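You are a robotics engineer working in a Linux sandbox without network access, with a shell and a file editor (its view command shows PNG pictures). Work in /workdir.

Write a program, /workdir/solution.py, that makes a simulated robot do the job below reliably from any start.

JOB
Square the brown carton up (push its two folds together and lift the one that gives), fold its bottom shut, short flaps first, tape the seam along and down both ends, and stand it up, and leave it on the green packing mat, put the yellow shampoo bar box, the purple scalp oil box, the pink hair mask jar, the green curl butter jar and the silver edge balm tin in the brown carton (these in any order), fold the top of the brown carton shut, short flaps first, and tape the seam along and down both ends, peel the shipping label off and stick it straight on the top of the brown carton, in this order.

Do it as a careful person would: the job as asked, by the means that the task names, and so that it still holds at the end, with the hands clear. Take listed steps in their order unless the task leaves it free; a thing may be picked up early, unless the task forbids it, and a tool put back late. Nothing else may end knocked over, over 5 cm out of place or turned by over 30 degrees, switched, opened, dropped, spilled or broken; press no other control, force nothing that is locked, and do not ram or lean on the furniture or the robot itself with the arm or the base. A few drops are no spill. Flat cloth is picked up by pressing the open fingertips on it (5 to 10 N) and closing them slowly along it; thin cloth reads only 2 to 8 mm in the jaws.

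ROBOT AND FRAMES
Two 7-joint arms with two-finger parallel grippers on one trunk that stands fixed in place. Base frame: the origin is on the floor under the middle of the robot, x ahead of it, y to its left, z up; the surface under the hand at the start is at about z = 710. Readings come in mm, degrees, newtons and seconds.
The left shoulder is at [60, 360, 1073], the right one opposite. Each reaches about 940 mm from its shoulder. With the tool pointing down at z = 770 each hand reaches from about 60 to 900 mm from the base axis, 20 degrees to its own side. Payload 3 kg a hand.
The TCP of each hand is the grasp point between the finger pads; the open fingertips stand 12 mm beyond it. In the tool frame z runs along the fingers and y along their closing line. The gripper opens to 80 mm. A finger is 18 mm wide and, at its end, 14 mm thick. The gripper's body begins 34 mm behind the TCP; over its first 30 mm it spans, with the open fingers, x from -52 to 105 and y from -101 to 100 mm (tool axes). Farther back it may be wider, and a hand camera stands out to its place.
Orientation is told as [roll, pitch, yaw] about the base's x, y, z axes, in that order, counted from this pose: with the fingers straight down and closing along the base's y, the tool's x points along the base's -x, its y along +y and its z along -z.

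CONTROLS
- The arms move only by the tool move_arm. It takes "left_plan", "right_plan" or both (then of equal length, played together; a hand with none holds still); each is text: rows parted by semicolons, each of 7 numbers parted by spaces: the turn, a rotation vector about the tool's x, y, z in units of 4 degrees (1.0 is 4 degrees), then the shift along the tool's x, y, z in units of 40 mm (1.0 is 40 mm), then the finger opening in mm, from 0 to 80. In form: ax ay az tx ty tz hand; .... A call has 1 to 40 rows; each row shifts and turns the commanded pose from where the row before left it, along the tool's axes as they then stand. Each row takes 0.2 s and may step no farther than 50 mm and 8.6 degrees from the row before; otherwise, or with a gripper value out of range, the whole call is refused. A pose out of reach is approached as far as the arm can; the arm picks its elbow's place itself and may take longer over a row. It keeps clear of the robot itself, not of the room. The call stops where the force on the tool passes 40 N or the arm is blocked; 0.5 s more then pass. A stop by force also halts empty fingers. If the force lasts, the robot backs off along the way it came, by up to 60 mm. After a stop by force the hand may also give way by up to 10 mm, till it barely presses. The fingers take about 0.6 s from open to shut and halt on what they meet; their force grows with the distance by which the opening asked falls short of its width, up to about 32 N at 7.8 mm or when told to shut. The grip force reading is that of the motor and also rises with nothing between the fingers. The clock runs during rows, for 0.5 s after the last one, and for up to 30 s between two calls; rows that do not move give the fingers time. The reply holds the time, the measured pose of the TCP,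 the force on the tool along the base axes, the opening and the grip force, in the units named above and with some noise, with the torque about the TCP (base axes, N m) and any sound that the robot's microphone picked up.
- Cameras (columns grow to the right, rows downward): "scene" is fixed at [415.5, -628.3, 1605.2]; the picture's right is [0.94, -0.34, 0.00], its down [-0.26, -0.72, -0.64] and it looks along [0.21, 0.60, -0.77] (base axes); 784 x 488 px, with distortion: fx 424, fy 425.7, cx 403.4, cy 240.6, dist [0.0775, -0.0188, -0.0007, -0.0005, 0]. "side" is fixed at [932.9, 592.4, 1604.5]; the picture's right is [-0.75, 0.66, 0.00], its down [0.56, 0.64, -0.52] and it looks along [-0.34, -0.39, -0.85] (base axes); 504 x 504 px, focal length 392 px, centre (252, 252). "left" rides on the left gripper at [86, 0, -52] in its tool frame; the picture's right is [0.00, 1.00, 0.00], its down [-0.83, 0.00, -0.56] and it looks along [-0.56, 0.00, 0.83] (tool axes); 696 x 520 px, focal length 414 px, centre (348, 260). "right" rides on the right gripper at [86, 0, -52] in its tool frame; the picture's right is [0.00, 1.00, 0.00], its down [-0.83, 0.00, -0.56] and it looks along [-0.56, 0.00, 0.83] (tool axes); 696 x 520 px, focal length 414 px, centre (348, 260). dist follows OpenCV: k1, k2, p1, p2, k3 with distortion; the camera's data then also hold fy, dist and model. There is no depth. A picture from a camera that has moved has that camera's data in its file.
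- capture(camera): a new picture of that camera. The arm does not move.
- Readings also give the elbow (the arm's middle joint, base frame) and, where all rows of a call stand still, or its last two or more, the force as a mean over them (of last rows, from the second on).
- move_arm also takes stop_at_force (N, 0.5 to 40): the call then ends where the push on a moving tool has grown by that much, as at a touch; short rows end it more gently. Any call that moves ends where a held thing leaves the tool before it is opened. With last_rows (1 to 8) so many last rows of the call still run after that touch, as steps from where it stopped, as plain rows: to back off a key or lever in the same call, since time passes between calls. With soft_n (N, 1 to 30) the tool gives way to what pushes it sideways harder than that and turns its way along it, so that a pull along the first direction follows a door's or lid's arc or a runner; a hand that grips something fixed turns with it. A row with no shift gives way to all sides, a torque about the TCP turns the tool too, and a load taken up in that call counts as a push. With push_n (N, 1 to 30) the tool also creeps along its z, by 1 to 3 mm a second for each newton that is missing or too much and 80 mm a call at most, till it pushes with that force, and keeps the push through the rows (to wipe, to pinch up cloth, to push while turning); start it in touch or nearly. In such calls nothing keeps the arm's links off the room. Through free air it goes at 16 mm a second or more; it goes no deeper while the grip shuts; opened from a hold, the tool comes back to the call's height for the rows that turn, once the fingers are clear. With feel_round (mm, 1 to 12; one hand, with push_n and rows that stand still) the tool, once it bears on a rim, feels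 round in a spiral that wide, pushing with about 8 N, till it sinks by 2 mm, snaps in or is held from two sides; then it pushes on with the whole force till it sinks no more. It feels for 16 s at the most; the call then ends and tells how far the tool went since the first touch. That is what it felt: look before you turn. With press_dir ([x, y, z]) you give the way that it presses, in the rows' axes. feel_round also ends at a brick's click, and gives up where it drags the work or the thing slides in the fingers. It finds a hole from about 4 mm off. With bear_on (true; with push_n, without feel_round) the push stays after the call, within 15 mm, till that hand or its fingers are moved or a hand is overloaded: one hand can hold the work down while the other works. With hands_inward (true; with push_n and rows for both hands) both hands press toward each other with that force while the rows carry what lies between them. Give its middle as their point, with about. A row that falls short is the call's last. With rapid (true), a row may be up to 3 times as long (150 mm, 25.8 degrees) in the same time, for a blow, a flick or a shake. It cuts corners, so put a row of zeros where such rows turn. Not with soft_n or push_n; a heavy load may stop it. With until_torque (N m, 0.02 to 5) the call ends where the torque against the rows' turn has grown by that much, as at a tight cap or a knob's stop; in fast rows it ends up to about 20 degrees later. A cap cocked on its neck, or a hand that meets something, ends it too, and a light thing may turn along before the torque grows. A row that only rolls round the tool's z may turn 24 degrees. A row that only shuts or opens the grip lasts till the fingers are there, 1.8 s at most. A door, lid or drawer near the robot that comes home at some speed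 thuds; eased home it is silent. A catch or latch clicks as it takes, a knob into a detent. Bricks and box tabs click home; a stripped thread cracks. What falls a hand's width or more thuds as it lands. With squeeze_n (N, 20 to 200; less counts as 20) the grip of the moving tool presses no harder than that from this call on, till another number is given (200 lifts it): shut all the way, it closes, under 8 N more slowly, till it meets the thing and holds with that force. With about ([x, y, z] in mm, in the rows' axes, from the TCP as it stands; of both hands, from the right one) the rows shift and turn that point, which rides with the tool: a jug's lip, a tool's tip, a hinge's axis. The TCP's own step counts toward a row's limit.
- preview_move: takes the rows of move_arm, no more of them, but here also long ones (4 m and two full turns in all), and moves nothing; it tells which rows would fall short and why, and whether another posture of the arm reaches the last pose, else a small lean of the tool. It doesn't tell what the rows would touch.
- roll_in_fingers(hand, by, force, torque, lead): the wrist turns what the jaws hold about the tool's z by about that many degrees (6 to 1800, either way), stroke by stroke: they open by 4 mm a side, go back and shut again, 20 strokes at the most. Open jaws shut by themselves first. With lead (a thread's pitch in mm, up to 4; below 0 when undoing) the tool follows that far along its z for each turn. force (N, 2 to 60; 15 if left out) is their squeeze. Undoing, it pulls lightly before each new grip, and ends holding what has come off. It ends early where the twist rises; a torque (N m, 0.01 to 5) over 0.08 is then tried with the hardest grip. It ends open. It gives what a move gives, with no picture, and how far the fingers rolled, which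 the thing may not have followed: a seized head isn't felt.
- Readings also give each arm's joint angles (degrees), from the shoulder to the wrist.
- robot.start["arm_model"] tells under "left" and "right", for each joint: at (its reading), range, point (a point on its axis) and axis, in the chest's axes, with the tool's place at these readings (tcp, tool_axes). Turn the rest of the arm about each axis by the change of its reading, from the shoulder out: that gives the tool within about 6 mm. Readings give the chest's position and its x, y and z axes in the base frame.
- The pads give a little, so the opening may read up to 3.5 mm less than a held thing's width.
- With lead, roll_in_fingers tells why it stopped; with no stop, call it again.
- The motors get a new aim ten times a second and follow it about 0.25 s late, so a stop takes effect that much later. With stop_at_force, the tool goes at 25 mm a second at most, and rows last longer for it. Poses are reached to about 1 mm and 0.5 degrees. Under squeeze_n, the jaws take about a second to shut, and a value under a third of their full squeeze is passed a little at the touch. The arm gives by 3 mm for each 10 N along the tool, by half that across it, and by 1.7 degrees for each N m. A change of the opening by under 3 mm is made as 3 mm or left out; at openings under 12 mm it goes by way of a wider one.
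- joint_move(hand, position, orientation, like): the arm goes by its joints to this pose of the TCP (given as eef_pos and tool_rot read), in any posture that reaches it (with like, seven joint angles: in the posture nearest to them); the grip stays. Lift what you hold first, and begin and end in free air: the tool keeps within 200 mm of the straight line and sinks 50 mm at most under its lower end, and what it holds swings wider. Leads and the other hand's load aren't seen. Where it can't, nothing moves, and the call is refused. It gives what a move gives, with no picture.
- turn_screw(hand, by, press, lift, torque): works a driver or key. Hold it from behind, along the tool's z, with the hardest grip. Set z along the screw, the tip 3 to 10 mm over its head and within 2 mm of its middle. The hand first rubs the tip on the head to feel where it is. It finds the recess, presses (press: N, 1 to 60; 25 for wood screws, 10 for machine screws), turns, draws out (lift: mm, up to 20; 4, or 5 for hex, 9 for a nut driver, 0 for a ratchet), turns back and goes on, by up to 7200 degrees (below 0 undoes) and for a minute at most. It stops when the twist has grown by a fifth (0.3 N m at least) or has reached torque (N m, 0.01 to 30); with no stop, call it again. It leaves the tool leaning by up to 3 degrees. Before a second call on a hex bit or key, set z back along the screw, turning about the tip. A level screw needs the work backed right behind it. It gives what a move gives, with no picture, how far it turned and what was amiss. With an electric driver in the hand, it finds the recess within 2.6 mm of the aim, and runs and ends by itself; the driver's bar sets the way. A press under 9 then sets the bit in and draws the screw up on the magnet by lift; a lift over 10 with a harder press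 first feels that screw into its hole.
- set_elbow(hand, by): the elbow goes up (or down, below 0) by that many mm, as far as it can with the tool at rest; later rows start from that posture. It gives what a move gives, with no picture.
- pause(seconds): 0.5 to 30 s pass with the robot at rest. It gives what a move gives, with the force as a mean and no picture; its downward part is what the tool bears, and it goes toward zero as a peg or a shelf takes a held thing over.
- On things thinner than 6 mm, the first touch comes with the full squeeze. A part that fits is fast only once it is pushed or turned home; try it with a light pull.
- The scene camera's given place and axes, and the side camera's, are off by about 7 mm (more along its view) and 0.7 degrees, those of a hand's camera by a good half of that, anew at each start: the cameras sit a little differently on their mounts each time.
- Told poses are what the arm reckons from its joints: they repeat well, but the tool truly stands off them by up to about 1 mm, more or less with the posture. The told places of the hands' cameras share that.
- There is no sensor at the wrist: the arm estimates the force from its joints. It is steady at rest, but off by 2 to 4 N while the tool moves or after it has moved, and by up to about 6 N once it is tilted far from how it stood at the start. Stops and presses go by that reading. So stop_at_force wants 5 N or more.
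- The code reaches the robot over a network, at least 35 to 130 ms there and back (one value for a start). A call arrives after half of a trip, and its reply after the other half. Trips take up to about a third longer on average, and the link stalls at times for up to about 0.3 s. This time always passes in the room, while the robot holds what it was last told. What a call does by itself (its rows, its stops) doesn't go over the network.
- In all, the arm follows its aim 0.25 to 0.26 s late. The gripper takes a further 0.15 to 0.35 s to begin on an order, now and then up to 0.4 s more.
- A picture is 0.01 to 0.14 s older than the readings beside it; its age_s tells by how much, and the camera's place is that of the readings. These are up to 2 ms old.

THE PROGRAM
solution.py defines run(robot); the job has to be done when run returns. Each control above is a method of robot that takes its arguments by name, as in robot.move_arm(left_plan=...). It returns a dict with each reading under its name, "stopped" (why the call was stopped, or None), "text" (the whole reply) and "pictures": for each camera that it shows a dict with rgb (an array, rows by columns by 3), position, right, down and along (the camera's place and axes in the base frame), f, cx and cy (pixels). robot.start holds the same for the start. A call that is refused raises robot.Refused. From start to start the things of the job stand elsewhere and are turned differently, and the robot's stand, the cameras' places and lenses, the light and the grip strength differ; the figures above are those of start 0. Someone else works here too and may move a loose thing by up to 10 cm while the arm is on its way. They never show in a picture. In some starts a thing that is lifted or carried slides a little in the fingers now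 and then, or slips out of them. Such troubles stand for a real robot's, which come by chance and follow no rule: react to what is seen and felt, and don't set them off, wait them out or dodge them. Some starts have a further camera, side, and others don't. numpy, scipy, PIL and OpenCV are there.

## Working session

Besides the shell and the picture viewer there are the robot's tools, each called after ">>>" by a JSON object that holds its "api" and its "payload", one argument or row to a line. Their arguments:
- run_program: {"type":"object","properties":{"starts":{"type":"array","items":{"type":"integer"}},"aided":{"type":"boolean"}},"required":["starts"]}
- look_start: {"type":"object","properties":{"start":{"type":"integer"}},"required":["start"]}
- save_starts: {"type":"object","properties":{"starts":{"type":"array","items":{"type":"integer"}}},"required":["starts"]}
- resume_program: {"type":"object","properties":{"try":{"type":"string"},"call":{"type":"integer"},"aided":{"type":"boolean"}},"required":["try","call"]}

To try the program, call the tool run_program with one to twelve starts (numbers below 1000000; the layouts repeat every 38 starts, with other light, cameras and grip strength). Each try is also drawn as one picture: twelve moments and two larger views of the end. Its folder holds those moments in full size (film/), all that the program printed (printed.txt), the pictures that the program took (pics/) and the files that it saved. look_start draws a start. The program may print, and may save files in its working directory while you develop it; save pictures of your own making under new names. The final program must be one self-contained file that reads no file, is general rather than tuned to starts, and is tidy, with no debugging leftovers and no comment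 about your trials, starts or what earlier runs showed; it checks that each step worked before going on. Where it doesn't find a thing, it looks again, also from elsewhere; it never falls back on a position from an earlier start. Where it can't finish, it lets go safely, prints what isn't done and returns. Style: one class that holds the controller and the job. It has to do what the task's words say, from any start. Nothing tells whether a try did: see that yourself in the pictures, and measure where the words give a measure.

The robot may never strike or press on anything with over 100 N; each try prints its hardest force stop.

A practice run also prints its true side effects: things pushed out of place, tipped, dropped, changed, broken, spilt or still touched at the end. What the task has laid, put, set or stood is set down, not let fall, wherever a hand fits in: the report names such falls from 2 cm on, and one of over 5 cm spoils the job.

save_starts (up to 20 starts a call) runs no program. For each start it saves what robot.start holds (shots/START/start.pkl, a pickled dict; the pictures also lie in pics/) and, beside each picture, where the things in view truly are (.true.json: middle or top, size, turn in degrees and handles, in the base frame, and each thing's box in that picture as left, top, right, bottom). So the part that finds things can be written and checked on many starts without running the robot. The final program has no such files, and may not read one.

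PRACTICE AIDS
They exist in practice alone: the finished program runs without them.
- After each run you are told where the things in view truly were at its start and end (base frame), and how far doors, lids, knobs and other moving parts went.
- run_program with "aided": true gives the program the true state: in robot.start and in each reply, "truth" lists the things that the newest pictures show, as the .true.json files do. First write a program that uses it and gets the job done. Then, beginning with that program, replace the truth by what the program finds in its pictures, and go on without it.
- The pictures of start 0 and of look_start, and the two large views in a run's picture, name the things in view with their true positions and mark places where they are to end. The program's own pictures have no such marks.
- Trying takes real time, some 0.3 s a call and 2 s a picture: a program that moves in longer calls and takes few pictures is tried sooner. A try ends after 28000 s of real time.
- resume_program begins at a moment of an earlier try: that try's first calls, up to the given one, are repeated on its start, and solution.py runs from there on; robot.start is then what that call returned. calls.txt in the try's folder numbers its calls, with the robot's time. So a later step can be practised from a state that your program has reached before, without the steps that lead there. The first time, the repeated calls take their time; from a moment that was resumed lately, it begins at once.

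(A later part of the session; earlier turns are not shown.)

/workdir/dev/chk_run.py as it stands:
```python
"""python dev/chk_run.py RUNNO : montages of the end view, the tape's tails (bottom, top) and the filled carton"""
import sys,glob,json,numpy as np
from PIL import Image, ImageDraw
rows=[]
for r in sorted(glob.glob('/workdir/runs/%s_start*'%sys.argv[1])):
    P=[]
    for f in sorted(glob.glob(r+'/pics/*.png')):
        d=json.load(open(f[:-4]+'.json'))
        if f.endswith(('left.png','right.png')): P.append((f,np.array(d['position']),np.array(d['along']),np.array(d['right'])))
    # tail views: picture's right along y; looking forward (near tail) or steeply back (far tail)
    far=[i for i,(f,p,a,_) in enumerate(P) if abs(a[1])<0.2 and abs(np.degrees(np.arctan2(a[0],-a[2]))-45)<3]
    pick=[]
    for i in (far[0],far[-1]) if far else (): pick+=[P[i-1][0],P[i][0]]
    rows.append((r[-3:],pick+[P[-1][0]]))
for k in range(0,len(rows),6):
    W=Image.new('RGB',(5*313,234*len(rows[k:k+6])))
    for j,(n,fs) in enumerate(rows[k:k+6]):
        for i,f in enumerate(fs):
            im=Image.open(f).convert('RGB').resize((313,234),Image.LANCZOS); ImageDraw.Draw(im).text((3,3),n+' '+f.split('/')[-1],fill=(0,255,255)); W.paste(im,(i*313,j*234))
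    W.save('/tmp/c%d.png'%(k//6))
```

>>> {"api": "run_program", "payload": {
  "starts": [340,249,251,252,253,254,255,256,257,258]
}}

```text
start 340: the program ran to its end; ended at 910 s after 478 calls; force stops 0; side effects: none; picture: runs/109_start340/film.png
truly, at the start (base frame, mm): brown carton middle [546.0, 133.0, 714.0], turned -87.0 degrees; green packing mat top [610.0, 105.0, 712.0], turned -90.0 degrees; yellow shampoo bar box middle [673.0, 441.0, 725.0], turned 26.0 degrees; brown carton inside top [502.0, 130.0, 790.0], turned -87.0 degrees; purple scalp oil box middle [564.0, 428.0, 727.0], turned -49.0 degrees; pink hair mask jar middle [446.0, 371.0, 731.0], turned 130.0 degrees; green curl butter jar middle [592.0, 568.0, 731.0], turned -180.0 degrees; silver edge balm tin middle [716.0, 354.0, 724.0], turned -6.0 degrees; shipping label middle [635.0, -351.0, 785.0], turned -81.0 degrees; brown carton back wall middle [554.0, -17.0, 723.0], turned to 178.0 degrees (shut 90.0, open 0.0); brown carton back top flap middle [643.0, -12.0, 723.0], turned to 0.0 degrees (shut 90.0, open 0.0); brown carton back bottom flap middle [465.0, -22.0, 723.0], turned to 0.0 degrees (shut 90.0, open 0.0); brown carton right bottom flap middle [471.0, -51.0, 716.0], turned to -0.0 degrees (shut 90.0, open 0.0); red tape gun middle [535.0, -186.0, 739.0], turned -5.0 degrees; brown carton left wall middle [544.0, 163.0, 720.0], turned to 2.0 degrees (shut 90.0, open 0.0); brown carton front top flap middle [635.0, 138.0, 714.0], turned to 0.0 degrees (shut 90.0, open 0.0)
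truly, at the end (base frame, mm): brown carton middle [617.0, -48.0, 764.0], turned 180.0 degrees; green packing mat top [610.0, 105.0, 712.0], turned -90.0 degrees; brown carton inside top [617.0, 29.0, 720.0], turned 180.0 degrees; silver edge balm tin middle [678.0, 36.0, 733.0], turned 84.0 degrees; shipping label middle [605.0, 0.0, 817.0], turned -89.0 degrees; brown carton front top flap middle [617.0, -10.0, 815.0], turned to 90.2 degrees (shut 90.0, open 0.0); brown carton back top flap middle [614.0, 68.0, 815.0], turned to 90.2 degrees (shut 90.0, open 0.0); red tape gun middle [541.0, -183.0, 739.0], turned -5.0 degrees; brown carton back wall middle [614.0, 106.0, 764.0], turned to 91.1 degrees (shut 90.0, open 0.0); brown carton right top flap middle [547.0, 30.0, 811.0], turned to 89.9 degrees (shut 90.0, open 0.0); label feeder middle [661.0, -347.0, 747.0], turned -81.0 degrees; brown carton left top flap middle [684.0, 28.0, 811.0], turned to 89.9 degrees (shut 90.0, open 0.0); brown carton right wall middle [509.0, 29.0, 764.0], turned to 88.9 degrees (shut 90.0, open 0.0); brown carton front bottom flap middle [617.0, -10.0, 714.0], turned to 90.0 degrees (shut 90.0, open 0.0); brown carton back bottom flap middle [614.0, 68.0, 714.0], turned to 90.0 degrees (shut 90.0, open 0.0); brown carton left wall middle [722.0, 29.0, 764.0], turned to 88.9 degrees (shut 90.0, open 0.0)
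truly, parts that move: brown carton back wall turns from 90 (shut) to 0 (open) degrees: 178 at the start, 45 to 178 on the way, 91.1 at the end; brown carton back top flap turns from 90 (shut) to 0 (open) degrees: 0 at the start, -33.9 to 90.3 on the way, 90.2 at the end; brown carton back bottom flap turns from 90 (shut) to 0 (open) degrees: 0 at the start, -2.2 to 90.4 on the way, 90 at the end; brown carton right bottom flap turns from 90 (shut) to 0 (open) degrees: -0 at the start, -0 to 154.4 on the way, 89.7 at the end; brown carton left wall turns from 90 (shut) to 0 (open) degrees: 2 at the start, 2 to 135 on the way, 88.9 at the end; brown carton front top flap turns from 90 (shut) to 0 (open) degrees: 0 at the start, -33.4 to 90.9 on the way, 90.2 at the end; brown carton left bottom flap turns from 90 (shut) to 0 (open) degrees: 0 at the start, 0 to 147.7 on the way, 89.7 at the end; brown carton front bottom flap turns from 90 (shut) to 0 (open) degrees: 0 at the start, -1.2 to 90.4 on the way, 90 at the end
Interrupted, as a hand did not get where it was sent (stopped in row 5 (right hand): the held thing left the tool; the commanded pose is now the measured one).
The carton is packed, taped and labelled.

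start 249: the program ran to its end; ended at 949 s after 471 calls; force stops 2, the hardest at 40 N; side effects: none; picture: runs/109_start249/film.png
truly, at the start (base frame, mm): green packing mat top [610.0, -45.0, 712.0], turned -90.0 degrees; yellow shampoo bar box middle [631.0, 221.0, 725.0], turned 26.0 degrees; brown carton inside top [567.0, -130.0, 790.0], turned 179.0 degrees; purple scalp oil box middle [730.0, 212.0, 727.0], turned 70.0 degrees; pink hair mask jar middle [493.0, 267.0, 731.0], turned 27.0 degrees; green curl butter jar middle [720.0, 328.0, 731.0], turned -12.0 degrees; silver edge balm tin middle [366.0, 50.0, 724.0], turned -100.0 degrees; shipping label middle [622.0, -507.0, 785.0], turned -92.0 degrees; brown carton left top flap middle [595.0, -259.0, 720.0], turned to 0.0 degrees (shut 90.0, open 0.0); brown carton left wall middle [596.0, -174.0, 720.0], turned to 2.0 degrees (shut 90.0, open 0.0); red tape gun middle [668.0, -351.0, 739.0], turned 0.0 degrees; brown carton front top flap middle [565.0, -263.0, 714.0], turned to 0.0 degrees (shut 90.0, open 0.0); brown carton left bottom flap middle [597.0, -90.0, 720.0], turned to 0.0 degrees (shut 90.0, open 0.0); brown carton front bottom flap middle [567.0, -85.0, 714.0], turned to 0.0 degrees (shut 90.0, open 0.0); brown carton back top flap middle [415.0, -261.0, 723.0], turned to 0.0 degrees (shut 90.0, open 0.0); brown carton back wall middle [416.0, -172.0, 723.0], turned to 178.0 degrees (shut 90.0, open 0.0)
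truly, at the end (base frame, mm): brown carton middle [611.0, -141.0, 764.0], turned 179.0 degrees; green packing mat top [610.0, -45.0, 712.0], turned -90.0 degrees; yellow shampoo bar box middle [544.0, -56.0, 734.0], turned 89.0 degrees; brown carton inside top [612.0, -64.0, 720.0], turned 179.0 degrees; purple scalp oil box middle [621.0, -57.0, 774.0], turned 88.0 degrees; pink hair mask jar middle [616.0, -55.0, 736.0], turned 117.0 degrees; green curl butter jar middle [550.0, -55.0, 770.0], turned 89.0 degrees; silver edge balm tin middle [675.0, -56.0, 733.0], turned -5.0 degrees; shipping label middle [614.0, -96.0, 817.0], turned -89.0 degrees; brown carton back top flap middle [609.0, -25.0, 815.0], turned to 90.2 degrees (shut 90.0, open 0.0); brown carton front top flap middle [611.0, -102.0, 815.0], turned to 90.3 degrees (shut 90.0, open 0.0); brown carton back wall middle [610.0, 13.0, 764.0], turned to 91.1 degrees (shut 90.0, open 0.0); red tape gun middle [670.0, -364.0, 739.0], turned 0.0 degrees; brown carton right top flap middle [542.0, -62.0, 811.0], turned to 89.9 degrees (shut 90.0, open 0.0); brown carton left top flap middle [679.0, -65.0, 811.0], turned to 89.9 degrees (shut 90.0, open 0.0); label feeder middle [648.0, -508.0, 747.0], turned -92.0 degrees
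truly, parts that move: brown carton left top flap turns from 90 (shut) to 0 (open) degrees: 0 at the start, -139.9 to 134.6 on the way, 89.9 at the end; brown carton left wall turns from 90 (shut) to 0 (open) degrees: 2 at the start, 2 to 135 on the way, 88.9 at the end; brown carton front top flap turns from 90 (shut) to 0 (open) degrees: 0 at the start, -34 to 91 on the way, 90.3 at the end; brown carton left bottom flap turns from 90 (shut) to 0 (open) degrees: 0 at the start, 0 to 155.8 on the way, 89.7 at the end; brown carton front bottom flap turns from 90 (shut) to 0 (open) degrees: 0 at the start, -1.2 to 90.4 on the way, 90 at the end; brown carton back top flap turns from 90 (shut) to 0 (open) degrees: 0 at the start, -34 to 90.4 on the way, 90.2 at the end; brown carton back wall turns from 90 (shut) to 0 (open) degrees: 178 at the start, 45 to 178 on the way, 91.1 at the end; brown carton right top flap turns from 90 (shut) to 0 (open) degrees: -0 at the start, -139.9 to 104.4 on the way, 89.9 at the end
Interrupted, as a hand did not get where it was sent (stopped in row 5 (left hand): the held thing left the tool; the commanded pose is now the measured one).
The carton is packed, taped and labelled.

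start 251: the program ran to its end; ended at 846 s after 454 calls; force stops 0; side effects: none; picture: runs/109_start251/film.png
truly, at the start (base frame, mm): brown carton middle [672.0, 181.0, 714.0], turned -110.0 degrees; green packing mat top [660.0, 155.0, 712.0], turned -90.0 degrees; yellow shampoo bar box middle [653.0, 620.0, 725.0], turned 160.0 degrees; brown carton inside top [630.0, 197.0, 790.0], turned -110.0 degrees; purple scalp oil box middle [784.0, 450.0, 727.0], turned -1.0 degrees; pink hair mask jar middle [575.0, 424.0, 731.0], turned 15.0 degrees; green curl butter jar middle [663.0, 429.0, 731.0], turned 100.0 degrees; silver edge balm tin middle [454.0, 95.0, 724.0], turned -145.0 degrees; shipping label middle [574.0, -307.0, 785.0], turned -99.0 degrees; brown carton back bottom flap middle [537.0, 72.0, 723.0], turned to 0.0 degrees (shut 90.0, open 0.0); brown carton back wall middle [620.0, 41.0, 723.0], turned to 178.0 degrees (shut 90.0, open 0.0); brown carton back top flap middle [703.0, 10.0, 723.0], turned to 0.0 degrees (shut 90.0, open 0.0); brown carton front bottom flap middle [589.0, 212.0, 714.0], turned to 0.0 degrees (shut 90.0, open 0.0); brown carton left bottom flap middle [603.0, 239.0, 720.0], turned to 0.0 degrees (shut 90.0, open 0.0); brown carton left wall middle [683.0, 210.0, 720.0], turned to 2.0 degrees (shut 90.0, open 0.0); brown carton front top flap middle [755.0, 150.0, 714.0], turned to 0.0 degrees (shut 90.0, open 0.0)
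truly, at the end (base frame, mm): brown carton middle [635.0, 0.0, 764.0], turned 179.0 degrees; green packing mat top [660.0, 155.0, 712.0], turned -90.0 degrees; yellow shampoo bar box middle [567.0, 86.0, 734.0], turned -91.0 degrees; brown carton inside top [637.0, 76.0, 720.0], turned 179.0 degrees; purple scalp oil box middle [643.0, 85.0, 774.0], turned 88.0 degrees; pink hair mask jar middle [638.0, 85.0, 736.0], turned 104.0 degrees; green curl butter jar middle [572.0, 87.0, 770.0], turned -170.0 degrees; silver edge balm tin middle [696.0, 83.0, 733.0], turned -26.0 degrees; shipping label middle [622.0, 47.0, 817.0], turned -92.0 degrees; brown carton front top flap middle [636.0, 38.0, 815.0], turned to 90.3 degrees (shut 90.0, open 0.0); brown carton back top flap middle [631.0, 115.0, 815.0], turned to 90.2 degrees (shut 90.0, open 0.0); brown carton back wall middle [632.0, 153.0, 764.0], turned to 92.6 degrees (shut 90.0, open 0.0); brown carton right top flap middle [565.0, 80.0, 811.0], turned to 90.0 degrees (shut 90.0, open 0.0); label feeder middle [600.0, -311.0, 747.0], turned -99.0 degrees; brown carton left top flap middle [702.0, 73.0, 811.0], turned to 90.0 degrees (shut 90.0, open 0.0); red tape gun middle [748.0, -140.0, 739.0], turned -2.0 degrees
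truly, parts that move: brown carton back bottom flap turns from 90 (shut) to 0 (open) degrees: 0 at the start, -1.9 to 90.4 on the way, 90 at the end; brown carton back wall turns from 90 (shut) to 0 (open) degrees: 178 at the start, 45 to 178 on the way, 92.6 at the end; brown carton back top flap turns from 90 (shut) to 0 (open) degrees: 0 at the start, -34.7 to 90.3 on the way, 90.2 at the end; brown carton front bottom flap turns from 90 (shut) to 0 (open) degrees: 0 at the start, -1.2 to 90.3 on the way, 90 at the end; brown carton left bottom flap turns from 90 (shut) to 0 (open) degrees: 0 at the start, 0 to 154.5 on the way, 89.7 at the end; brown carton left wall turns from 90 (shut) to 0 (open) degrees: 2 at the start, 2 to 135 on the way, 87.4 at the end; brown carton front top flap turns from 90 (shut) to 0 (open) degrees: 0 at the start, -34.3 to 90.6 on the way, 90.3 at the end; brown carton right bottom flap turns from 90 (shut) to 0 (open) degrees: -0 at the start, -0 to 150.5 on the way, 89.7 at the end
The carton is packed, taped and labelled.

start 252: the program ran to its end; ended at 913 s after 470 calls; force stops 0; side effects: none; picture: runs/109_start252/film.png
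truly, at the start (base frame, mm): brown carton middle [646.0, 50.0, 714.0], turned -93.0 degrees; green packing mat top [610.0, 5.0, 712.0], turned -90.0 degrees; yellow shampoo bar box middle [527.0, 248.0, 725.0], turned 109.0 degrees; brown carton inside top [601.0, 53.0, 790.0], turned -93.0 degrees; purple scalp oil box middle [543.0, 450.0, 727.0], turned 14.0 degrees; pink hair mask jar middle [501.0, 357.0, 731.0], turned -110.0 degrees; green curl butter jar middle [357.0, 234.0, 731.0], turned 75.0 degrees; silver edge balm tin middle [684.0, 265.0, 724.0], turned -72.0 degrees; shipping label middle [565.0, -456.0, 785.0], turned -78.0 degrees; brown carton back bottom flap middle [549.0, -95.0, 723.0], turned to 0.0 degrees (shut 90.0, open 0.0); brown carton right bottom flap middle [552.0, -125.0, 716.0], turned to -0.0 degrees (shut 90.0, open 0.0); brown carton back wall middle [638.0, -99.0, 723.0], turned to 178.0 degrees (shut 90.0, open 0.0); brown carton right wall middle [637.0, -130.0, 716.0], turned to 2.0 degrees (shut 90.0, open 0.0); brown carton back top flap middle [727.0, -104.0, 723.0], turned to 0.0 degrees (shut 90.0, open 0.0); red tape gun middle [672.0, -292.0, 739.0], turned -2.0 degrees; brown carton front bottom flap middle [557.0, 55.0, 714.0], turned to 0.0 degrees (shut 90.0, open 0.0)
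truly, at the end (base frame, mm): brown carton middle [615.0, -135.0, 764.0], turned -179.0 degrees; green packing mat top [610.0, 5.0, 712.0], turned -90.0 degrees; yellow shampoo bar box middle [544.0, -51.0, 734.0], turned -89.0 degrees; brown carton inside top [614.0, -58.0, 720.0], turned -179.0 degrees; purple scalp oil box middle [616.0, -52.0, 774.0], turned 91.0 degrees; pink hair mask jar middle [616.0, -51.0, 736.0], turned -50.0 degrees; green curl butter jar middle [549.0, -52.0, 770.0], turned 167.0 degrees; silver edge balm tin middle [674.0, -49.0, 733.0], turned 19.0 degrees; shipping label middle [614.0, -91.0, 817.0], turned -89.0 degrees; brown carton front top flap middle [615.0, -97.0, 815.0], turned to 90.2 degrees (shut 90.0, open 0.0); brown carton back top flap middle [607.0, -20.0, 815.0], turned to 90.1 degrees (shut 90.0, open 0.0); brown carton back wall middle [607.0, 18.0, 764.0], turned to 92.6 degrees (shut 90.0, open 0.0); red tape gun middle [673.0, -300.0, 739.0], turned 0.0 degrees; brown carton right top flap middle [542.0, -58.0, 811.0], turned to 89.9 degrees (shut 90.0, open 0.0); label feeder middle [591.0, -451.0, 747.0], turned -78.0 degrees; brown carton left top flap middle [680.0, -59.0, 811.0], turned to 89.9 degrees (shut 90.0, open 0.0)
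truly, parts that move: brown carton back bottom flap turns from 90 (shut) to 0 (open) degrees: 0 at the start, -2.3 to 90.3 on the way, 90 at the end; brown carton right bottom flap turns from 90 (shut) to 0 (open) degrees: -0 at the start, -0 to 151.9 on the way, 89.7 at the end; brown carton back wall turns from 90 (shut) to 0 (open) degrees: 178 at the start, 45 to 178 on the way, 92.6 at the end; brown carton right wall turns from 90 (shut) to 0 (open) degrees: 2 at the start, 2 to 135 on the way, 87.4 at the end; brown carton back top flap turns from 90 (shut) to 0 (open) degrees: 0 at the start, -34.4 to 90.4 on the way, 90.1 at the end; brown carton front bottom flap turns from 90 (shut) to 0 (open) degrees: 0 at the start, -1.2 to 90.3 on the way, 90 at the end; brown carton left bottom flap turns from 90 (shut) to 0 (open) degrees: 0 at the start, 0 to 153 on the way, 89.7 at the end; brown carton left wall turns from 90 (shut) to 0 (open) degrees: 2 at the start, 2 to 135 on the way, 87.4 at the end
Interrupted, as a hand did not get where it was sent (stopped in row 4 (right hand): the held thing left the tool; the commanded pose is now the measured one).
The carton is packed, taped and labelled.

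start 253: the program ran to its end; ended at 835 s after 434 calls; force stops 0; side effects: none; picture: runs/109_start253/film.png
truly, at the start (base frame, mm): brown carton middle [577.0, 69.0, 714.0], turned -94.0 degrees; green packing mat top [610.0, 5.0, 712.0], turned -90.0 degrees; yellow shampoo bar box middle [605.0, 290.0, 725.0], turned -4.0 degrees; brown carton inside top [532.0, 72.0, 790.0], turned -94.0 degrees; purple scalp oil box middle [840.0, 322.0, 727.0], turned -83.0 degrees; pink hair mask jar middle [380.0, 71.0, 731.0], turned 166.0 degrees; green curl butter jar middle [371.0, 299.0, 731.0], turned 134.0 degrees; silver edge balm tin middle [652.0, 413.0, 724.0], turned 139.0 degrees; shipping label middle [607.0, -440.0, 785.0], turned -94.0 degrees; brown carton back wall middle [566.0, -81.0, 723.0], turned to 178.0 degrees (shut 90.0, open 0.0); brown carton back bottom flap middle [477.0, -74.0, 723.0], turned to 0.0 degrees (shut 90.0, open 0.0); red tape gun middle [594.0, -282.0, 739.0], turned 3.0 degrees; brown carton back top flap middle [655.0, -87.0, 723.0], turned to 0.0 degrees (shut 90.0, open 0.0); brown carton front bottom flap middle [488.0, 75.0, 714.0], turned to 0.0 degrees (shut 90.0, open 0.0); brown carton front top flap middle [666.0, 62.0, 714.0], turned to 0.0 degrees (shut 90.0, open 0.0); brown carton left wall middle [579.0, 99.0, 720.0], turned to 2.0 degrees (shut 90.0, open 0.0)
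truly, at the end (base frame, mm): brown carton middle [611.0, -139.0, 764.0], turned -179.0 degrees; green packing mat top [610.0, 5.0, 712.0], turned -90.0 degrees; brown carton inside top [610.0, -63.0, 720.0], turned -179.0 degrees; purple scalp oil box middle [615.0, -54.0, 774.0], turned 88.0 degrees; silver edge balm tin middle [670.0, -55.0, 733.0], turned -130.0 degrees; shipping label middle [608.0, -96.0, 817.0], turned -89.0 degrees; brown carton back top flap middle [603.0, -24.0, 815.0], turned to 90.2 degrees (shut 90.0, open 0.0); brown carton front top flap middle [611.0, -101.0, 815.0], turned to 90.3 degrees (shut 90.0, open 0.0); red tape gun middle [596.0, -282.0, 739.0], turned 3.0 degrees; brown carton back wall middle [603.0, 14.0, 764.0], turned to 92.6 degrees (shut 90.0, open 0.0); brown carton right top flap middle [538.0, -62.0, 811.0], turned to 89.9 degrees (shut 90.0, open 0.0); label feeder middle [633.0, -442.0, 747.0], turned -94.0 degrees; brown carton left top flap middle [676.0, -63.0, 811.0], turned to 89.9 degrees (shut 90.0, open 0.0); brown carton right wall middle [500.0, -64.0, 764.0], turned to 87.4 degrees (shut 90.0, open 0.0); brown carton back bottom flap middle [603.0, -24.0, 714.0], turned to 90.0 degrees (shut 90.0, open 0.0); brown carton front bottom flap middle [611.0, -101.0, 714.0], turned to 90.0 degrees (shut 90.0, open 0.0)
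truly, parts that move: brown carton back wall turns from 90 (shut) to 0 (open) degrees: 178 at the start, 45 to 178 on the way, 92.6 at the end; brown carton back bottom flap turns from 90 (shut) to 0 (open) degrees: 0 at the start, -2.3 to 90.4 on the way, 90 at the end; brown carton back top flap turns from 90 (shut) to 0 (open) degrees: 0 at the start, -34 to 90.3 on the way, 90.2 at the end; brown carton front bottom flap turns from 90 (shut) to 0 (open) degrees: 0 at the start, -1.3 to 90.4 on the way, 90 at the end; brown carton front top flap turns from 90 (shut) to 0 (open) degrees: 0 at the start, -34.3 to 90.7 on the way, 90.3 at the end; brown carton left wall turns from 90 (shut) to 0 (open) degrees: 2 at the start, 2 to 135 on the way, 87.4 at the end; brown carton left bottom flap turns from 90 (shut) to 0 (open) degrees: 0 at the start, 0 to 154.1 on the way, 89.7 at the end; brown carton left top flap turns from 90 (shut) to 0 (open) degrees: 0 at the start, -141.2 to 128.6 on the way, 89.9 at the end
The carton is packed, taped and labelled.

start 254: the program ran to its end; ended at 847 s after 427 calls; force stops 0; side effects: none; picture: runs/109_start254/film.png
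truly, at the start (base frame, mm): brown carton middle [633.0, 121.0, 714.0], turned -78.0 degrees; green packing mat top [660.0, 105.0, 712.0], turned -90.0 degrees; yellow shampoo bar box middle [653.0, 545.0, 725.0], turned -129.0 degrees; brown carton inside top [590.0, 111.0, 790.0], turned -78.0 degrees; purple scalp oil box middle [854.0, 391.0, 727.0], turned 28.0 degrees; pink hair mask jar middle [448.0, 248.0, 731.0], turned -99.0 degrees; green curl butter jar middle [500.0, 397.0, 731.0], turned -81.0 degrees; silver edge balm tin middle [648.0, 425.0, 724.0], turned 121.0 degrees; shipping label middle [575.0, -348.0, 785.0], turned -87.0 degrees; brown carton back bottom flap middle [578.0, -45.0, 723.0], turned to 0.0 degrees (shut 90.0, open 0.0); brown carton back wall middle [665.0, -26.0, 723.0], turned to 178.0 degrees (shut 90.0, open 0.0); brown carton right bottom flap middle [588.0, -73.0, 716.0], turned to -0.0 degrees (shut 90.0, open 0.0); brown carton front bottom flap middle [546.0, 102.0, 714.0], turned to 0.0 degrees (shut 90.0, open 0.0); brown carton left bottom flap middle [544.0, 132.0, 720.0], turned to 0.0 degrees (shut 90.0, open 0.0); brown carton left wall middle [627.0, 150.0, 720.0], turned to 2.0 degrees (shut 90.0, open 0.0); brown carton back top flap middle [752.0, -7.0, 723.0], turned to 0.0 degrees (shut 90.0, open 0.0)
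truly, at the end (base frame, mm): brown carton middle [631.0, -50.0, 764.0], turned 180.0 degrees; green packing mat top [660.0, 105.0, 712.0], turned -90.0 degrees; yellow shampoo bar box middle [561.0, 36.0, 734.0], turned -89.0 degrees; brown carton inside top [631.0, 27.0, 720.0], turned 180.0 degrees; purple scalp oil box middle [636.0, 35.0, 774.0], turned -91.0 degrees; pink hair mask jar middle [633.0, 36.0, 736.0], turned -8.0 degrees; green curl butter jar middle [566.0, 36.0, 770.0], turned 9.0 degrees; silver edge balm tin middle [691.0, 36.0, 733.0], turned -149.0 degrees; shipping label middle [626.0, -4.0, 817.0], turned -90.0 degrees; brown carton front top flap middle [631.0, -12.0, 815.0], turned to 90.3 degrees (shut 90.0, open 0.0); brown carton back top flap middle [625.0, 65.0, 815.0], turned to 90.2 degrees (shut 90.0, open 0.0); red tape gun middle [661.0, -211.0, 739.0], turned 0.0 degrees; brown carton back wall middle [625.0, 104.0, 764.0], turned to 92.6 degrees (shut 90.0, open 0.0); label feeder middle [601.0, -346.0, 747.0], turned -87.0 degrees; brown carton right top flap middle [559.0, 29.0, 811.0], turned to 89.9 degrees (shut 90.0, open 0.0); brown carton left top flap middle [696.0, 25.0, 811.0], turned to 89.9 degrees (shut 90.0, open 0.0)
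truly, parts that move: brown carton back bottom flap turns from 90 (shut) to 0 (open) degrees: 0 at the start, -1.3 to 90.3 on the way, 90 at the end; brown carton back wall turns from 90 (shut) to 0 (open) degrees: 178 at the start, 45 to 178 on the way, 92.6 at the end; brown carton right bottom flap turns from 90 (shut) to 0 (open) degrees: -0 at the start, -0 to 150.7 on the way, 89.7 at the end; brown carton front bottom flap turns from 90 (shut) to 0 (open) degrees: 0 at the start, -1.2 to 90.3 on the way, 90 at the end; brown carton left bottom flap turns from 90 (shut) to 0 (open) degrees: 0 at the start, 0 to 153 on the way, 89.7 at the end; brown carton left wall turns from 90 (shut) to 0 (open) degrees: 2 at the start, 2 to 135 on the way, 87.4 at the end; brown carton back top flap turns from 90 (shut) to 0 (open) degrees: 0 at the start, -33.8 to 90.3 on the way, 90.2 at the end; brown carton left top flap turns from 90 (shut) to 0 (open) degrees: 0 at the start, -141.3 to 128.5 on the way, 89.9 at the end
The carton is packed, taped and labelled.

start 255: the program ran to its end; ended at 864 s after 453 calls; force stops 0; side effects: none; picture: runs/109_start255/film.png
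truly, at the start (base frame, mm): brown carton middle [644.0, 168.0, 714.0], turned -92.0 degrees; green packing mat top [660.0, 155.0, 712.0], turned -90.0 degrees; yellow shampoo bar box middle [501.0, 569.0, 725.0], turned 0.0 degrees; brown carton inside top [600.0, 170.0, 790.0], turned -92.0 degrees; purple scalp oil box middle [795.0, 533.0, 727.0], turned -126.0 degrees; pink hair mask jar middle [468.0, 83.0, 731.0], turned 42.0 degrees; green curl butter jar middle [440.0, 397.0, 731.0], turned 169.0 degrees; silver edge balm tin middle [681.0, 483.0, 724.0], turned 90.0 degrees; shipping label middle [592.0, -295.0, 785.0], turned -95.0 degrees; brown carton back bottom flap middle [551.0, 21.0, 723.0], turned to 0.0 degrees (shut 90.0, open 0.0); brown carton back wall middle [640.0, 19.0, 723.0], turned to 178.0 degrees (shut 90.0, open 0.0); brown carton right bottom flap middle [554.0, -9.0, 716.0], turned to -0.0 degrees (shut 90.0, open 0.0); brown carton right wall middle [639.0, -12.0, 716.0], turned to 2.0 degrees (shut 90.0, open 0.0); brown carton back top flap middle [728.0, 16.0, 723.0], turned to 0.0 degrees (shut 90.0, open 0.0); red tape gun middle [698.0, -148.0, 739.0], turned -2.0 degrees; brown carton front bottom flap middle [556.0, 171.0, 714.0], turned to 0.0 degrees (shut 90.0, open 0.0)
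truly, at the end (base frame, mm): brown carton middle [632.0, 0.0, 764.0], turned 179.0 degrees; green packing mat top [660.0, 155.0, 712.0], turned -90.0 degrees; brown carton inside top [634.0, 77.0, 720.0], turned 179.0 degrees; pink hair mask jar middle [634.0, 80.0, 736.0], turned 132.0 degrees; green curl butter jar middle [570.0, 87.0, 770.0], turned -102.0 degrees; shipping label middle [618.0, 49.0, 817.0], turned -91.0 degrees; brown carton back top flap middle [628.0, 116.0, 815.0], turned to 90.1 degrees (shut 90.0, open 0.0); brown carton front top flap middle [633.0, 38.0, 815.0], turned to 90.3 degrees (shut 90.0, open 0.0); brown carton back wall middle [628.0, 154.0, 764.0], turned to 92.6 degrees (shut 90.0, open 0.0); label feeder middle [618.0, -298.0, 747.0], turned -95.0 degrees; red tape gun middle [700.0, -165.0, 739.0], turned -2.0 degrees; brown carton right top flap middle [562.0, 80.0, 811.0], turned to 90.0 degrees (shut 90.0, open 0.0); brown carton left top flap middle [699.0, 75.0, 811.0], turned to 90.0 degrees (shut 90.0, open 0.0); brown carton right wall middle [523.0, 79.0, 764.0], turned to 87.4 degrees (shut 90.0, open 0.0); brown carton back bottom flap middle [628.0, 116.0, 714.0], turned to 90.0 degrees (shut 90.0, open 0.0); brown carton front bottom flap middle [633.0, 38.0, 714.0], turned to 90.0 degrees (shut 90.0, open 0.0)
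truly, parts that move: brown carton back bottom flap turns from 90 (shut) to 0 (open) degrees: 0 at the start, -2.5 to 90.3 on the way, 90 at the end; brown carton back wall turns from 90 (shut) to 0 (open) degrees: 178 at the start, 45 to 178 on the way, 92.6 at the end; brown carton right bottom flap turns from 90 (shut) to 0 (open) degrees: -0 at the start, -0 to 150.1 on the way, 89.7 at the end; brown carton right wall turns from 90 (shut) to 0 (open) degrees: 2 at the start, 2 to 135 on the way, 87.4 at the end; brown carton back top flap turns from 90 (shut) to 0 (open) degrees: 0 at the start, -34.6 to 90.3 on the way, 90.1 at the end; brown carton front bottom flap turns from 90 (shut) to 0 (open) degrees: 0 at the start, -1.2 to 90.3 on the way, 90 at the end; brown carton left bottom flap turns from 90 (shut) to 0 (open) degrees: 0 at the start, 0 to 154 on the way, 89.7 at the end; brown carton left wall turns from 90 (shut) to 0 (open) degrees: 2 at the start, 2 to 135 on the way, 87.4 at the end
Interrupted, as the hand missed the yellow box.
The carton is packed, taped and labelled.

start 256: the program ran to its end; ended at 829 s after 430 calls; force stops 0; side effects: none; picture: runs/109_start256/film.png
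truly, at the start (base frame, mm): brown carton middle [624.0, 121.0, 714.0], turned -99.0 degrees; green packing mat top [660.0, 55.0, 712.0], turned -90.0 degrees; yellow shampoo bar box middle [742.0, 443.0, 725.0], turned -3.0 degrees; brown carton inside top [580.0, 129.0, 790.0], turned -99.0 degrees; purple scalp oil box middle [681.0, 324.0, 727.0], turned 159.0 degrees; pink hair mask jar middle [469.0, 297.0, 731.0], turned 44.0 degrees; green curl butter jar middle [538.0, 427.0, 731.0], turned 76.0 degrees; silver edge balm tin middle [459.0, 169.0, 724.0], turned -140.0 degrees; shipping label middle [479.0, -404.0, 785.0], turned -94.0 degrees; brown carton back bottom flap middle [512.0, -12.0, 723.0], turned to 0.0 degrees (shut 90.0, open 0.0); brown carton right bottom flap middle [511.0, -42.0, 716.0], turned to -0.0 degrees (shut 90.0, open 0.0); brown carton back wall middle [600.0, -26.0, 723.0], turned to 178.0 degrees (shut 90.0, open 0.0); brown carton right wall middle [595.0, -56.0, 716.0], turned to 2.0 degrees (shut 90.0, open 0.0); brown carton back top flap middle [688.0, -41.0, 723.0], turned to 0.0 degrees (shut 90.0, open 0.0); brown carton right top flap middle [679.0, -70.0, 716.0], turned to -0.0 degrees (shut 90.0, open 0.0); brown carton front bottom flap middle [537.0, 136.0, 714.0], turned to 0.0 degrees (shut 90.0, open 0.0)
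truly, at the end (base frame, mm): brown carton middle [635.0, -97.0, 764.0], turned -179.0 degrees; green packing mat top [660.0, 55.0, 712.0], turned -90.0 degrees; brown carton inside top [634.0, -20.0, 720.0], turned -179.0 degrees; purple scalp oil box middle [636.0, -10.0, 774.0], turned -88.0 degrees; pink hair mask jar middle [635.0, -9.0, 736.0], turned 136.0 degrees; green curl butter jar middle [568.0, -12.0, 770.0], turned 168.0 degrees; silver edge balm tin middle [694.0, -12.0, 733.0], turned -49.0 degrees; shipping label middle [629.0, -52.0, 817.0], turned -88.0 degrees; brown carton front top flap middle [635.0, -59.0, 815.0], turned to 90.2 degrees (shut 90.0, open 0.0); brown carton back top flap middle [626.0, 18.0, 815.0], turned to 90.1 degrees (shut 90.0, open 0.0); red tape gun middle [671.0, -232.0, 739.0], turned 0.0 degrees; brown carton back wall middle [626.0, 57.0, 764.0], turned to 92.6 degrees (shut 90.0, open 0.0); brown carton right top flap middle [562.0, -20.0, 811.0], turned to 89.9 degrees (shut 90.0, open 0.0); label feeder middle [505.0, -406.0, 747.0], turned -94.0 degrees; brown carton left top flap middle [699.0, -20.0, 811.0], turned to 89.9 degrees (shut 90.0, open 0.0); brown carton right wall middle [524.0, -22.0, 764.0], turned to 87.4 degrees (shut 90.0, open 0.0)
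truly, parts that move: brown carton back bottom flap turns from 90 (shut) to 0 (open) degrees: 0 at the start, -2.4 to 90.4 on the way, 90 at the end; brown carton right bottom flap turns from 90 (shut) to 0 (open) degrees: -0 at the start, -0 to 150.5 on the way, 89.7 at the end; brown carton back wall turns from 90 (shut) to 0 (open) degrees: 178 at the start, 45 to 178 on the way, 92.6 at the end; brown carton right wall turns from 90 (shut) to 0 (open) degrees: 2 at the start, 2 to 135 on the way, 87.4 at the end; brown carton back top flap turns from 90 (shut) to 0 (open) degrees: 0 at the start, -34.7 to 90.3 on the way, 90.1 at the end; brown carton right top flap turns from 90 (shut) to 0 (open) degrees: -0 at the start, -141 to 104.7 on the way, 89.9 at the end; brown carton front bottom flap turns from 90 (shut) to 0 (open) degrees: 0 at the start, -1.3 to 90.3 on the way, 90 at the end; brown carton left bottom flap turns from 90 (shut) to 0 (open) degrees: 0 at the start, 0 to 153.1 on the way, 89.7 at the end
The carton is packed, taped and labelled.

start 257: the program ran to its end; ended at 866 s after 451 calls; force stops 1, the hardest at 40 N; side effects: none; picture: runs/109_start257/film.png
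truly, at the start (base frame, mm): brown carton middle [641.0, 49.0, 714.0], turned -82.0 degrees; green packing mat top [660.0, 5.0, 712.0], turned -90.0 degrees; yellow shampoo bar box middle [654.0, 447.0, 725.0], turned 154.0 degrees; brown carton inside top [597.0, 43.0, 790.0], turned -82.0 degrees; purple scalp oil box middle [692.0, 280.0, 727.0], turned -33.0 degrees; pink hair mask jar middle [505.0, 448.0, 731.0], turned 69.0 degrees; green curl butter jar middle [445.0, 248.0, 731.0], turned 81.0 degrees; silver edge balm tin middle [368.0, 231.0, 724.0], turned 177.0 degrees; shipping label middle [612.0, -439.0, 785.0], turned -91.0 degrees; brown carton back bottom flap middle [574.0, -112.0, 723.0], turned to 0.0 degrees (shut 90.0, open 0.0); brown carton back wall middle [662.0, -100.0, 723.0], turned to 178.0 degrees (shut 90.0, open 0.0); brown carton right bottom flap middle [581.0, -141.0, 716.0], turned to -0.0 degrees (shut 90.0, open 0.0); brown carton right wall middle [666.0, -130.0, 716.0], turned to 2.0 degrees (shut 90.0, open 0.0); brown carton back top flap middle [750.0, -88.0, 723.0], turned to 0.0 degrees (shut 90.0, open 0.0); brown carton front bottom flap middle [553.0, 37.0, 714.0], turned to 0.0 degrees (shut 90.0, open 0.0); red tape gun middle [693.0, -293.0, 739.0], turned 3.0 degrees
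truly, at the end (base frame, mm): brown carton middle [642.0, -134.0, 764.0], turned 177.0 degrees; green packing mat top [660.0, 5.0, 712.0], turned -90.0 degrees; yellow shampoo bar box middle [576.0, -45.0, 734.0], turned -93.0 degrees; brown carton inside top [646.0, -58.0, 720.0], turned 177.0 degrees; purple scalp oil box middle [648.0, -50.0, 774.0], turned 88.0 degrees; pink hair mask jar middle [648.0, -48.0, 736.0], turned 157.0 degrees; green curl butter jar middle [581.0, -47.0, 770.0], turned 169.0 degrees; silver edge balm tin middle [705.0, -53.0, 733.0], turned -96.0 degrees; shipping label middle [643.0, -87.0, 817.0], turned -93.0 degrees; brown carton front top flap middle [644.0, -96.0, 815.0], turned to 90.2 degrees (shut 90.0, open 0.0); brown carton back top flap middle [641.0, -19.0, 815.0], turned to 90.1 degrees (shut 90.0, open 0.0); red tape gun middle [696.0, -301.0, 739.0], turned 1.0 degrees; brown carton back wall middle [643.0, 19.0, 764.0], turned to 92.6 degrees (shut 90.0, open 0.0); label feeder middle [638.0, -440.0, 747.0], turned -91.0 degrees; brown carton right top flap middle [574.0, -52.0, 811.0], turned to 89.9 degrees (shut 90.0, open 0.0); brown carton left top flap middle [711.0, -62.0, 811.0], turned to 89.9 degrees (shut 90.0, open 0.0)
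truly, parts that move: brown carton back bottom flap turns from 90 (shut) to 0 (open) degrees: 0 at the start, -1.7 to 90.3 on the way, 90 at the end; brown carton back wall turns from 90 (shut) to 0 (open) degrees: 178 at the start, 45 to 178 on the way, 92.6 at the end; brown carton right bottom flap turns from 90 (shut) to 0 (open) degrees: -0 at the start, -0 to 153.4 on the way, 89.7 at the end; brown carton right wall turns from 90 (shut) to 0 (open) degrees: 2 at the start, 2 to 135 on the way, 87.4 at the end; brown carton back top flap turns from 90 (shut) to 0 (open) degrees: 0 at the start, -33.8 to 90.3 on the way, 90.1 at the end; brown carton front bottom flap turns from 90 (shut) to 0 (open) degrees: 0 at the start, -1.3 to 90.3 on the way, 90 at the end; brown carton left bottom flap turns from 90 (shut) to 0 (open) degrees: 0 at the start, 0 to 153.4 on the way, 89.7 at the end; brown carton left wall turns from 90 (shut) to 0 (open) degrees: 2 at the start, 2 to 135 on the way, 87.4 at the end
Interrupted, as the hand missed the yellow box.
The carton is packed, taped and labelled.

start 258: the program ran to its end; ended at 908 s after 474 calls; force stops 0; side effects: none; picture: runs/109_start258/film.png
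truly, at the start (base frame, mm): brown carton middle [610.0, -64.0, 714.0], turned -179.0 degrees; green packing mat top [610.0, -45.0, 712.0], turned -90.0 degrees; yellow shampoo bar box middle [339.0, 102.0, 725.0], turned -129.0 degrees; brown carton inside top [609.0, -20.0, 790.0], turned -179.0 degrees; purple scalp oil box middle [648.0, 247.0, 727.0], turned -178.0 degrees; pink hair mask jar middle [487.0, 392.0, 731.0], turned 58.0 degrees; green curl butter jar middle [794.0, 310.0, 731.0], turned 179.0 degrees; silver edge balm tin middle [614.0, 395.0, 724.0], turned 41.0 degrees; shipping label middle [465.0, -497.0, 785.0], turned -76.0 degrees; red tape gun middle [569.0, -335.0, 739.0], turned -1.0 degrees; brown carton left top flap middle [641.0, -149.0, 720.0], turned to 0.0 degrees (shut 90.0, open 0.0); brown carton front top flap middle [611.0, -153.0, 714.0], turned to 0.0 degrees (shut 90.0, open 0.0); brown carton left wall middle [640.0, -64.0, 720.0], turned to 2.0 degrees (shut 90.0, open 0.0); brown carton back top flap middle [462.0, -156.0, 723.0], turned to 0.0 degrees (shut 90.0, open 0.0); carton leaflet middle [895.0, -86.0, 843.0], turned -83.0 degrees; brown carton right top flap middle [431.0, -152.0, 716.0], turned to -0.0 degrees (shut 90.0, open 0.0)
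truly, at the end (base frame, mm): brown carton middle [612.0, -140.0, 764.0], turned 180.0 degrees; green packing mat top [610.0, -45.0, 712.0], turned -90.0 degrees; yellow shampoo bar box middle [541.0, -56.0, 734.0], turned -90.0 degrees; brown carton inside top [612.0, -63.0, 720.0], turned 180.0 degrees; purple scalp oil box middle [613.0, -56.0, 774.0], turned -89.0 degrees; pink hair mask jar middle [612.0, -55.0, 736.0], turned 149.0 degrees; green curl butter jar middle [547.0, -56.0, 770.0], turned -93.0 degrees; silver edge balm tin middle [670.0, -54.0, 733.0], turned 130.0 degrees; shipping label middle [612.0, -95.0, 817.0], turned -89.0 degrees; brown carton back top flap middle [606.0, -24.0, 815.0], turned to 90.1 degrees (shut 90.0, open 0.0); brown carton front top flap middle [612.0, -102.0, 815.0], turned to 90.3 degrees (shut 90.0, open 0.0); red tape gun middle [570.0, -341.0, 739.0], turned 0.0 degrees; brown carton back wall middle [606.0, 14.0, 764.0], turned to 92.6 degrees (shut 90.0, open 0.0); brown carton right top flap middle [540.0, -61.0, 811.0], turned to 89.9 degrees (shut 90.0, open 0.0); brown carton left top flap middle [678.0, -65.0, 811.0], turned to 90.0 degrees (shut 90.0, open 0.0); label feeder middle [490.0, -491.0, 747.0], turned -76.0 degrees
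truly, parts that move: brown carton left top flap turns from 90 (shut) to 0 (open) degrees: 0 at the start, -139.9 to 131.2 on the way, 90 at the end; brown carton front top flap turns from 90 (shut) to 0 (open) degrees: 0 at the start, -34.2 to 90.6 on the way, 90.3 at the end; brown carton left wall turns from 90 (shut) to 0 (open) degrees: 2 at the start, 2 to 135 on the way, 87.4 at the end; brown carton back top flap turns from 90 (shut) to 0 (open) degrees: 0 at the start, -34.3 to 90.3 on the way, 90.1 at the end; brown carton right top flap turns from 90 (shut) to 0 (open) degrees: -0 at the start, -142.3 to 104.8 on the way, 89.9 at the end; brown carton back bottom flap turns from 90 (shut) to 0 (open) degrees: 0 at the start, -1.1 to 90.3 on the way, 90 at the end; brown carton right bottom flap turns from 90 (shut) to 0 (open) degrees: -0 at the start, -0 to 151.7 on the way, 89.7 at the end; brown carton front bottom flap turns from 90 (shut) to 0 (open) degrees: 0 at the start, -1.2 to 90.3 on the way, 90 at the end
Interrupted, as a hand did not get where it was sent (stopped in row 4 (left hand): the held thing left the tool; the commanded pose is now the measured one).
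The carton is packed, taped and labelled.
```

```bash
cd /workdir; n=$(basename $(ls -d runs/*_start340 | tail -1) | cut -d_ -f1); cmp solution.py runs/${n}_start340/solution.py && echo same file; timeout 15 python dev/chk_run.py $n | tail -5
```

```text
same file
```

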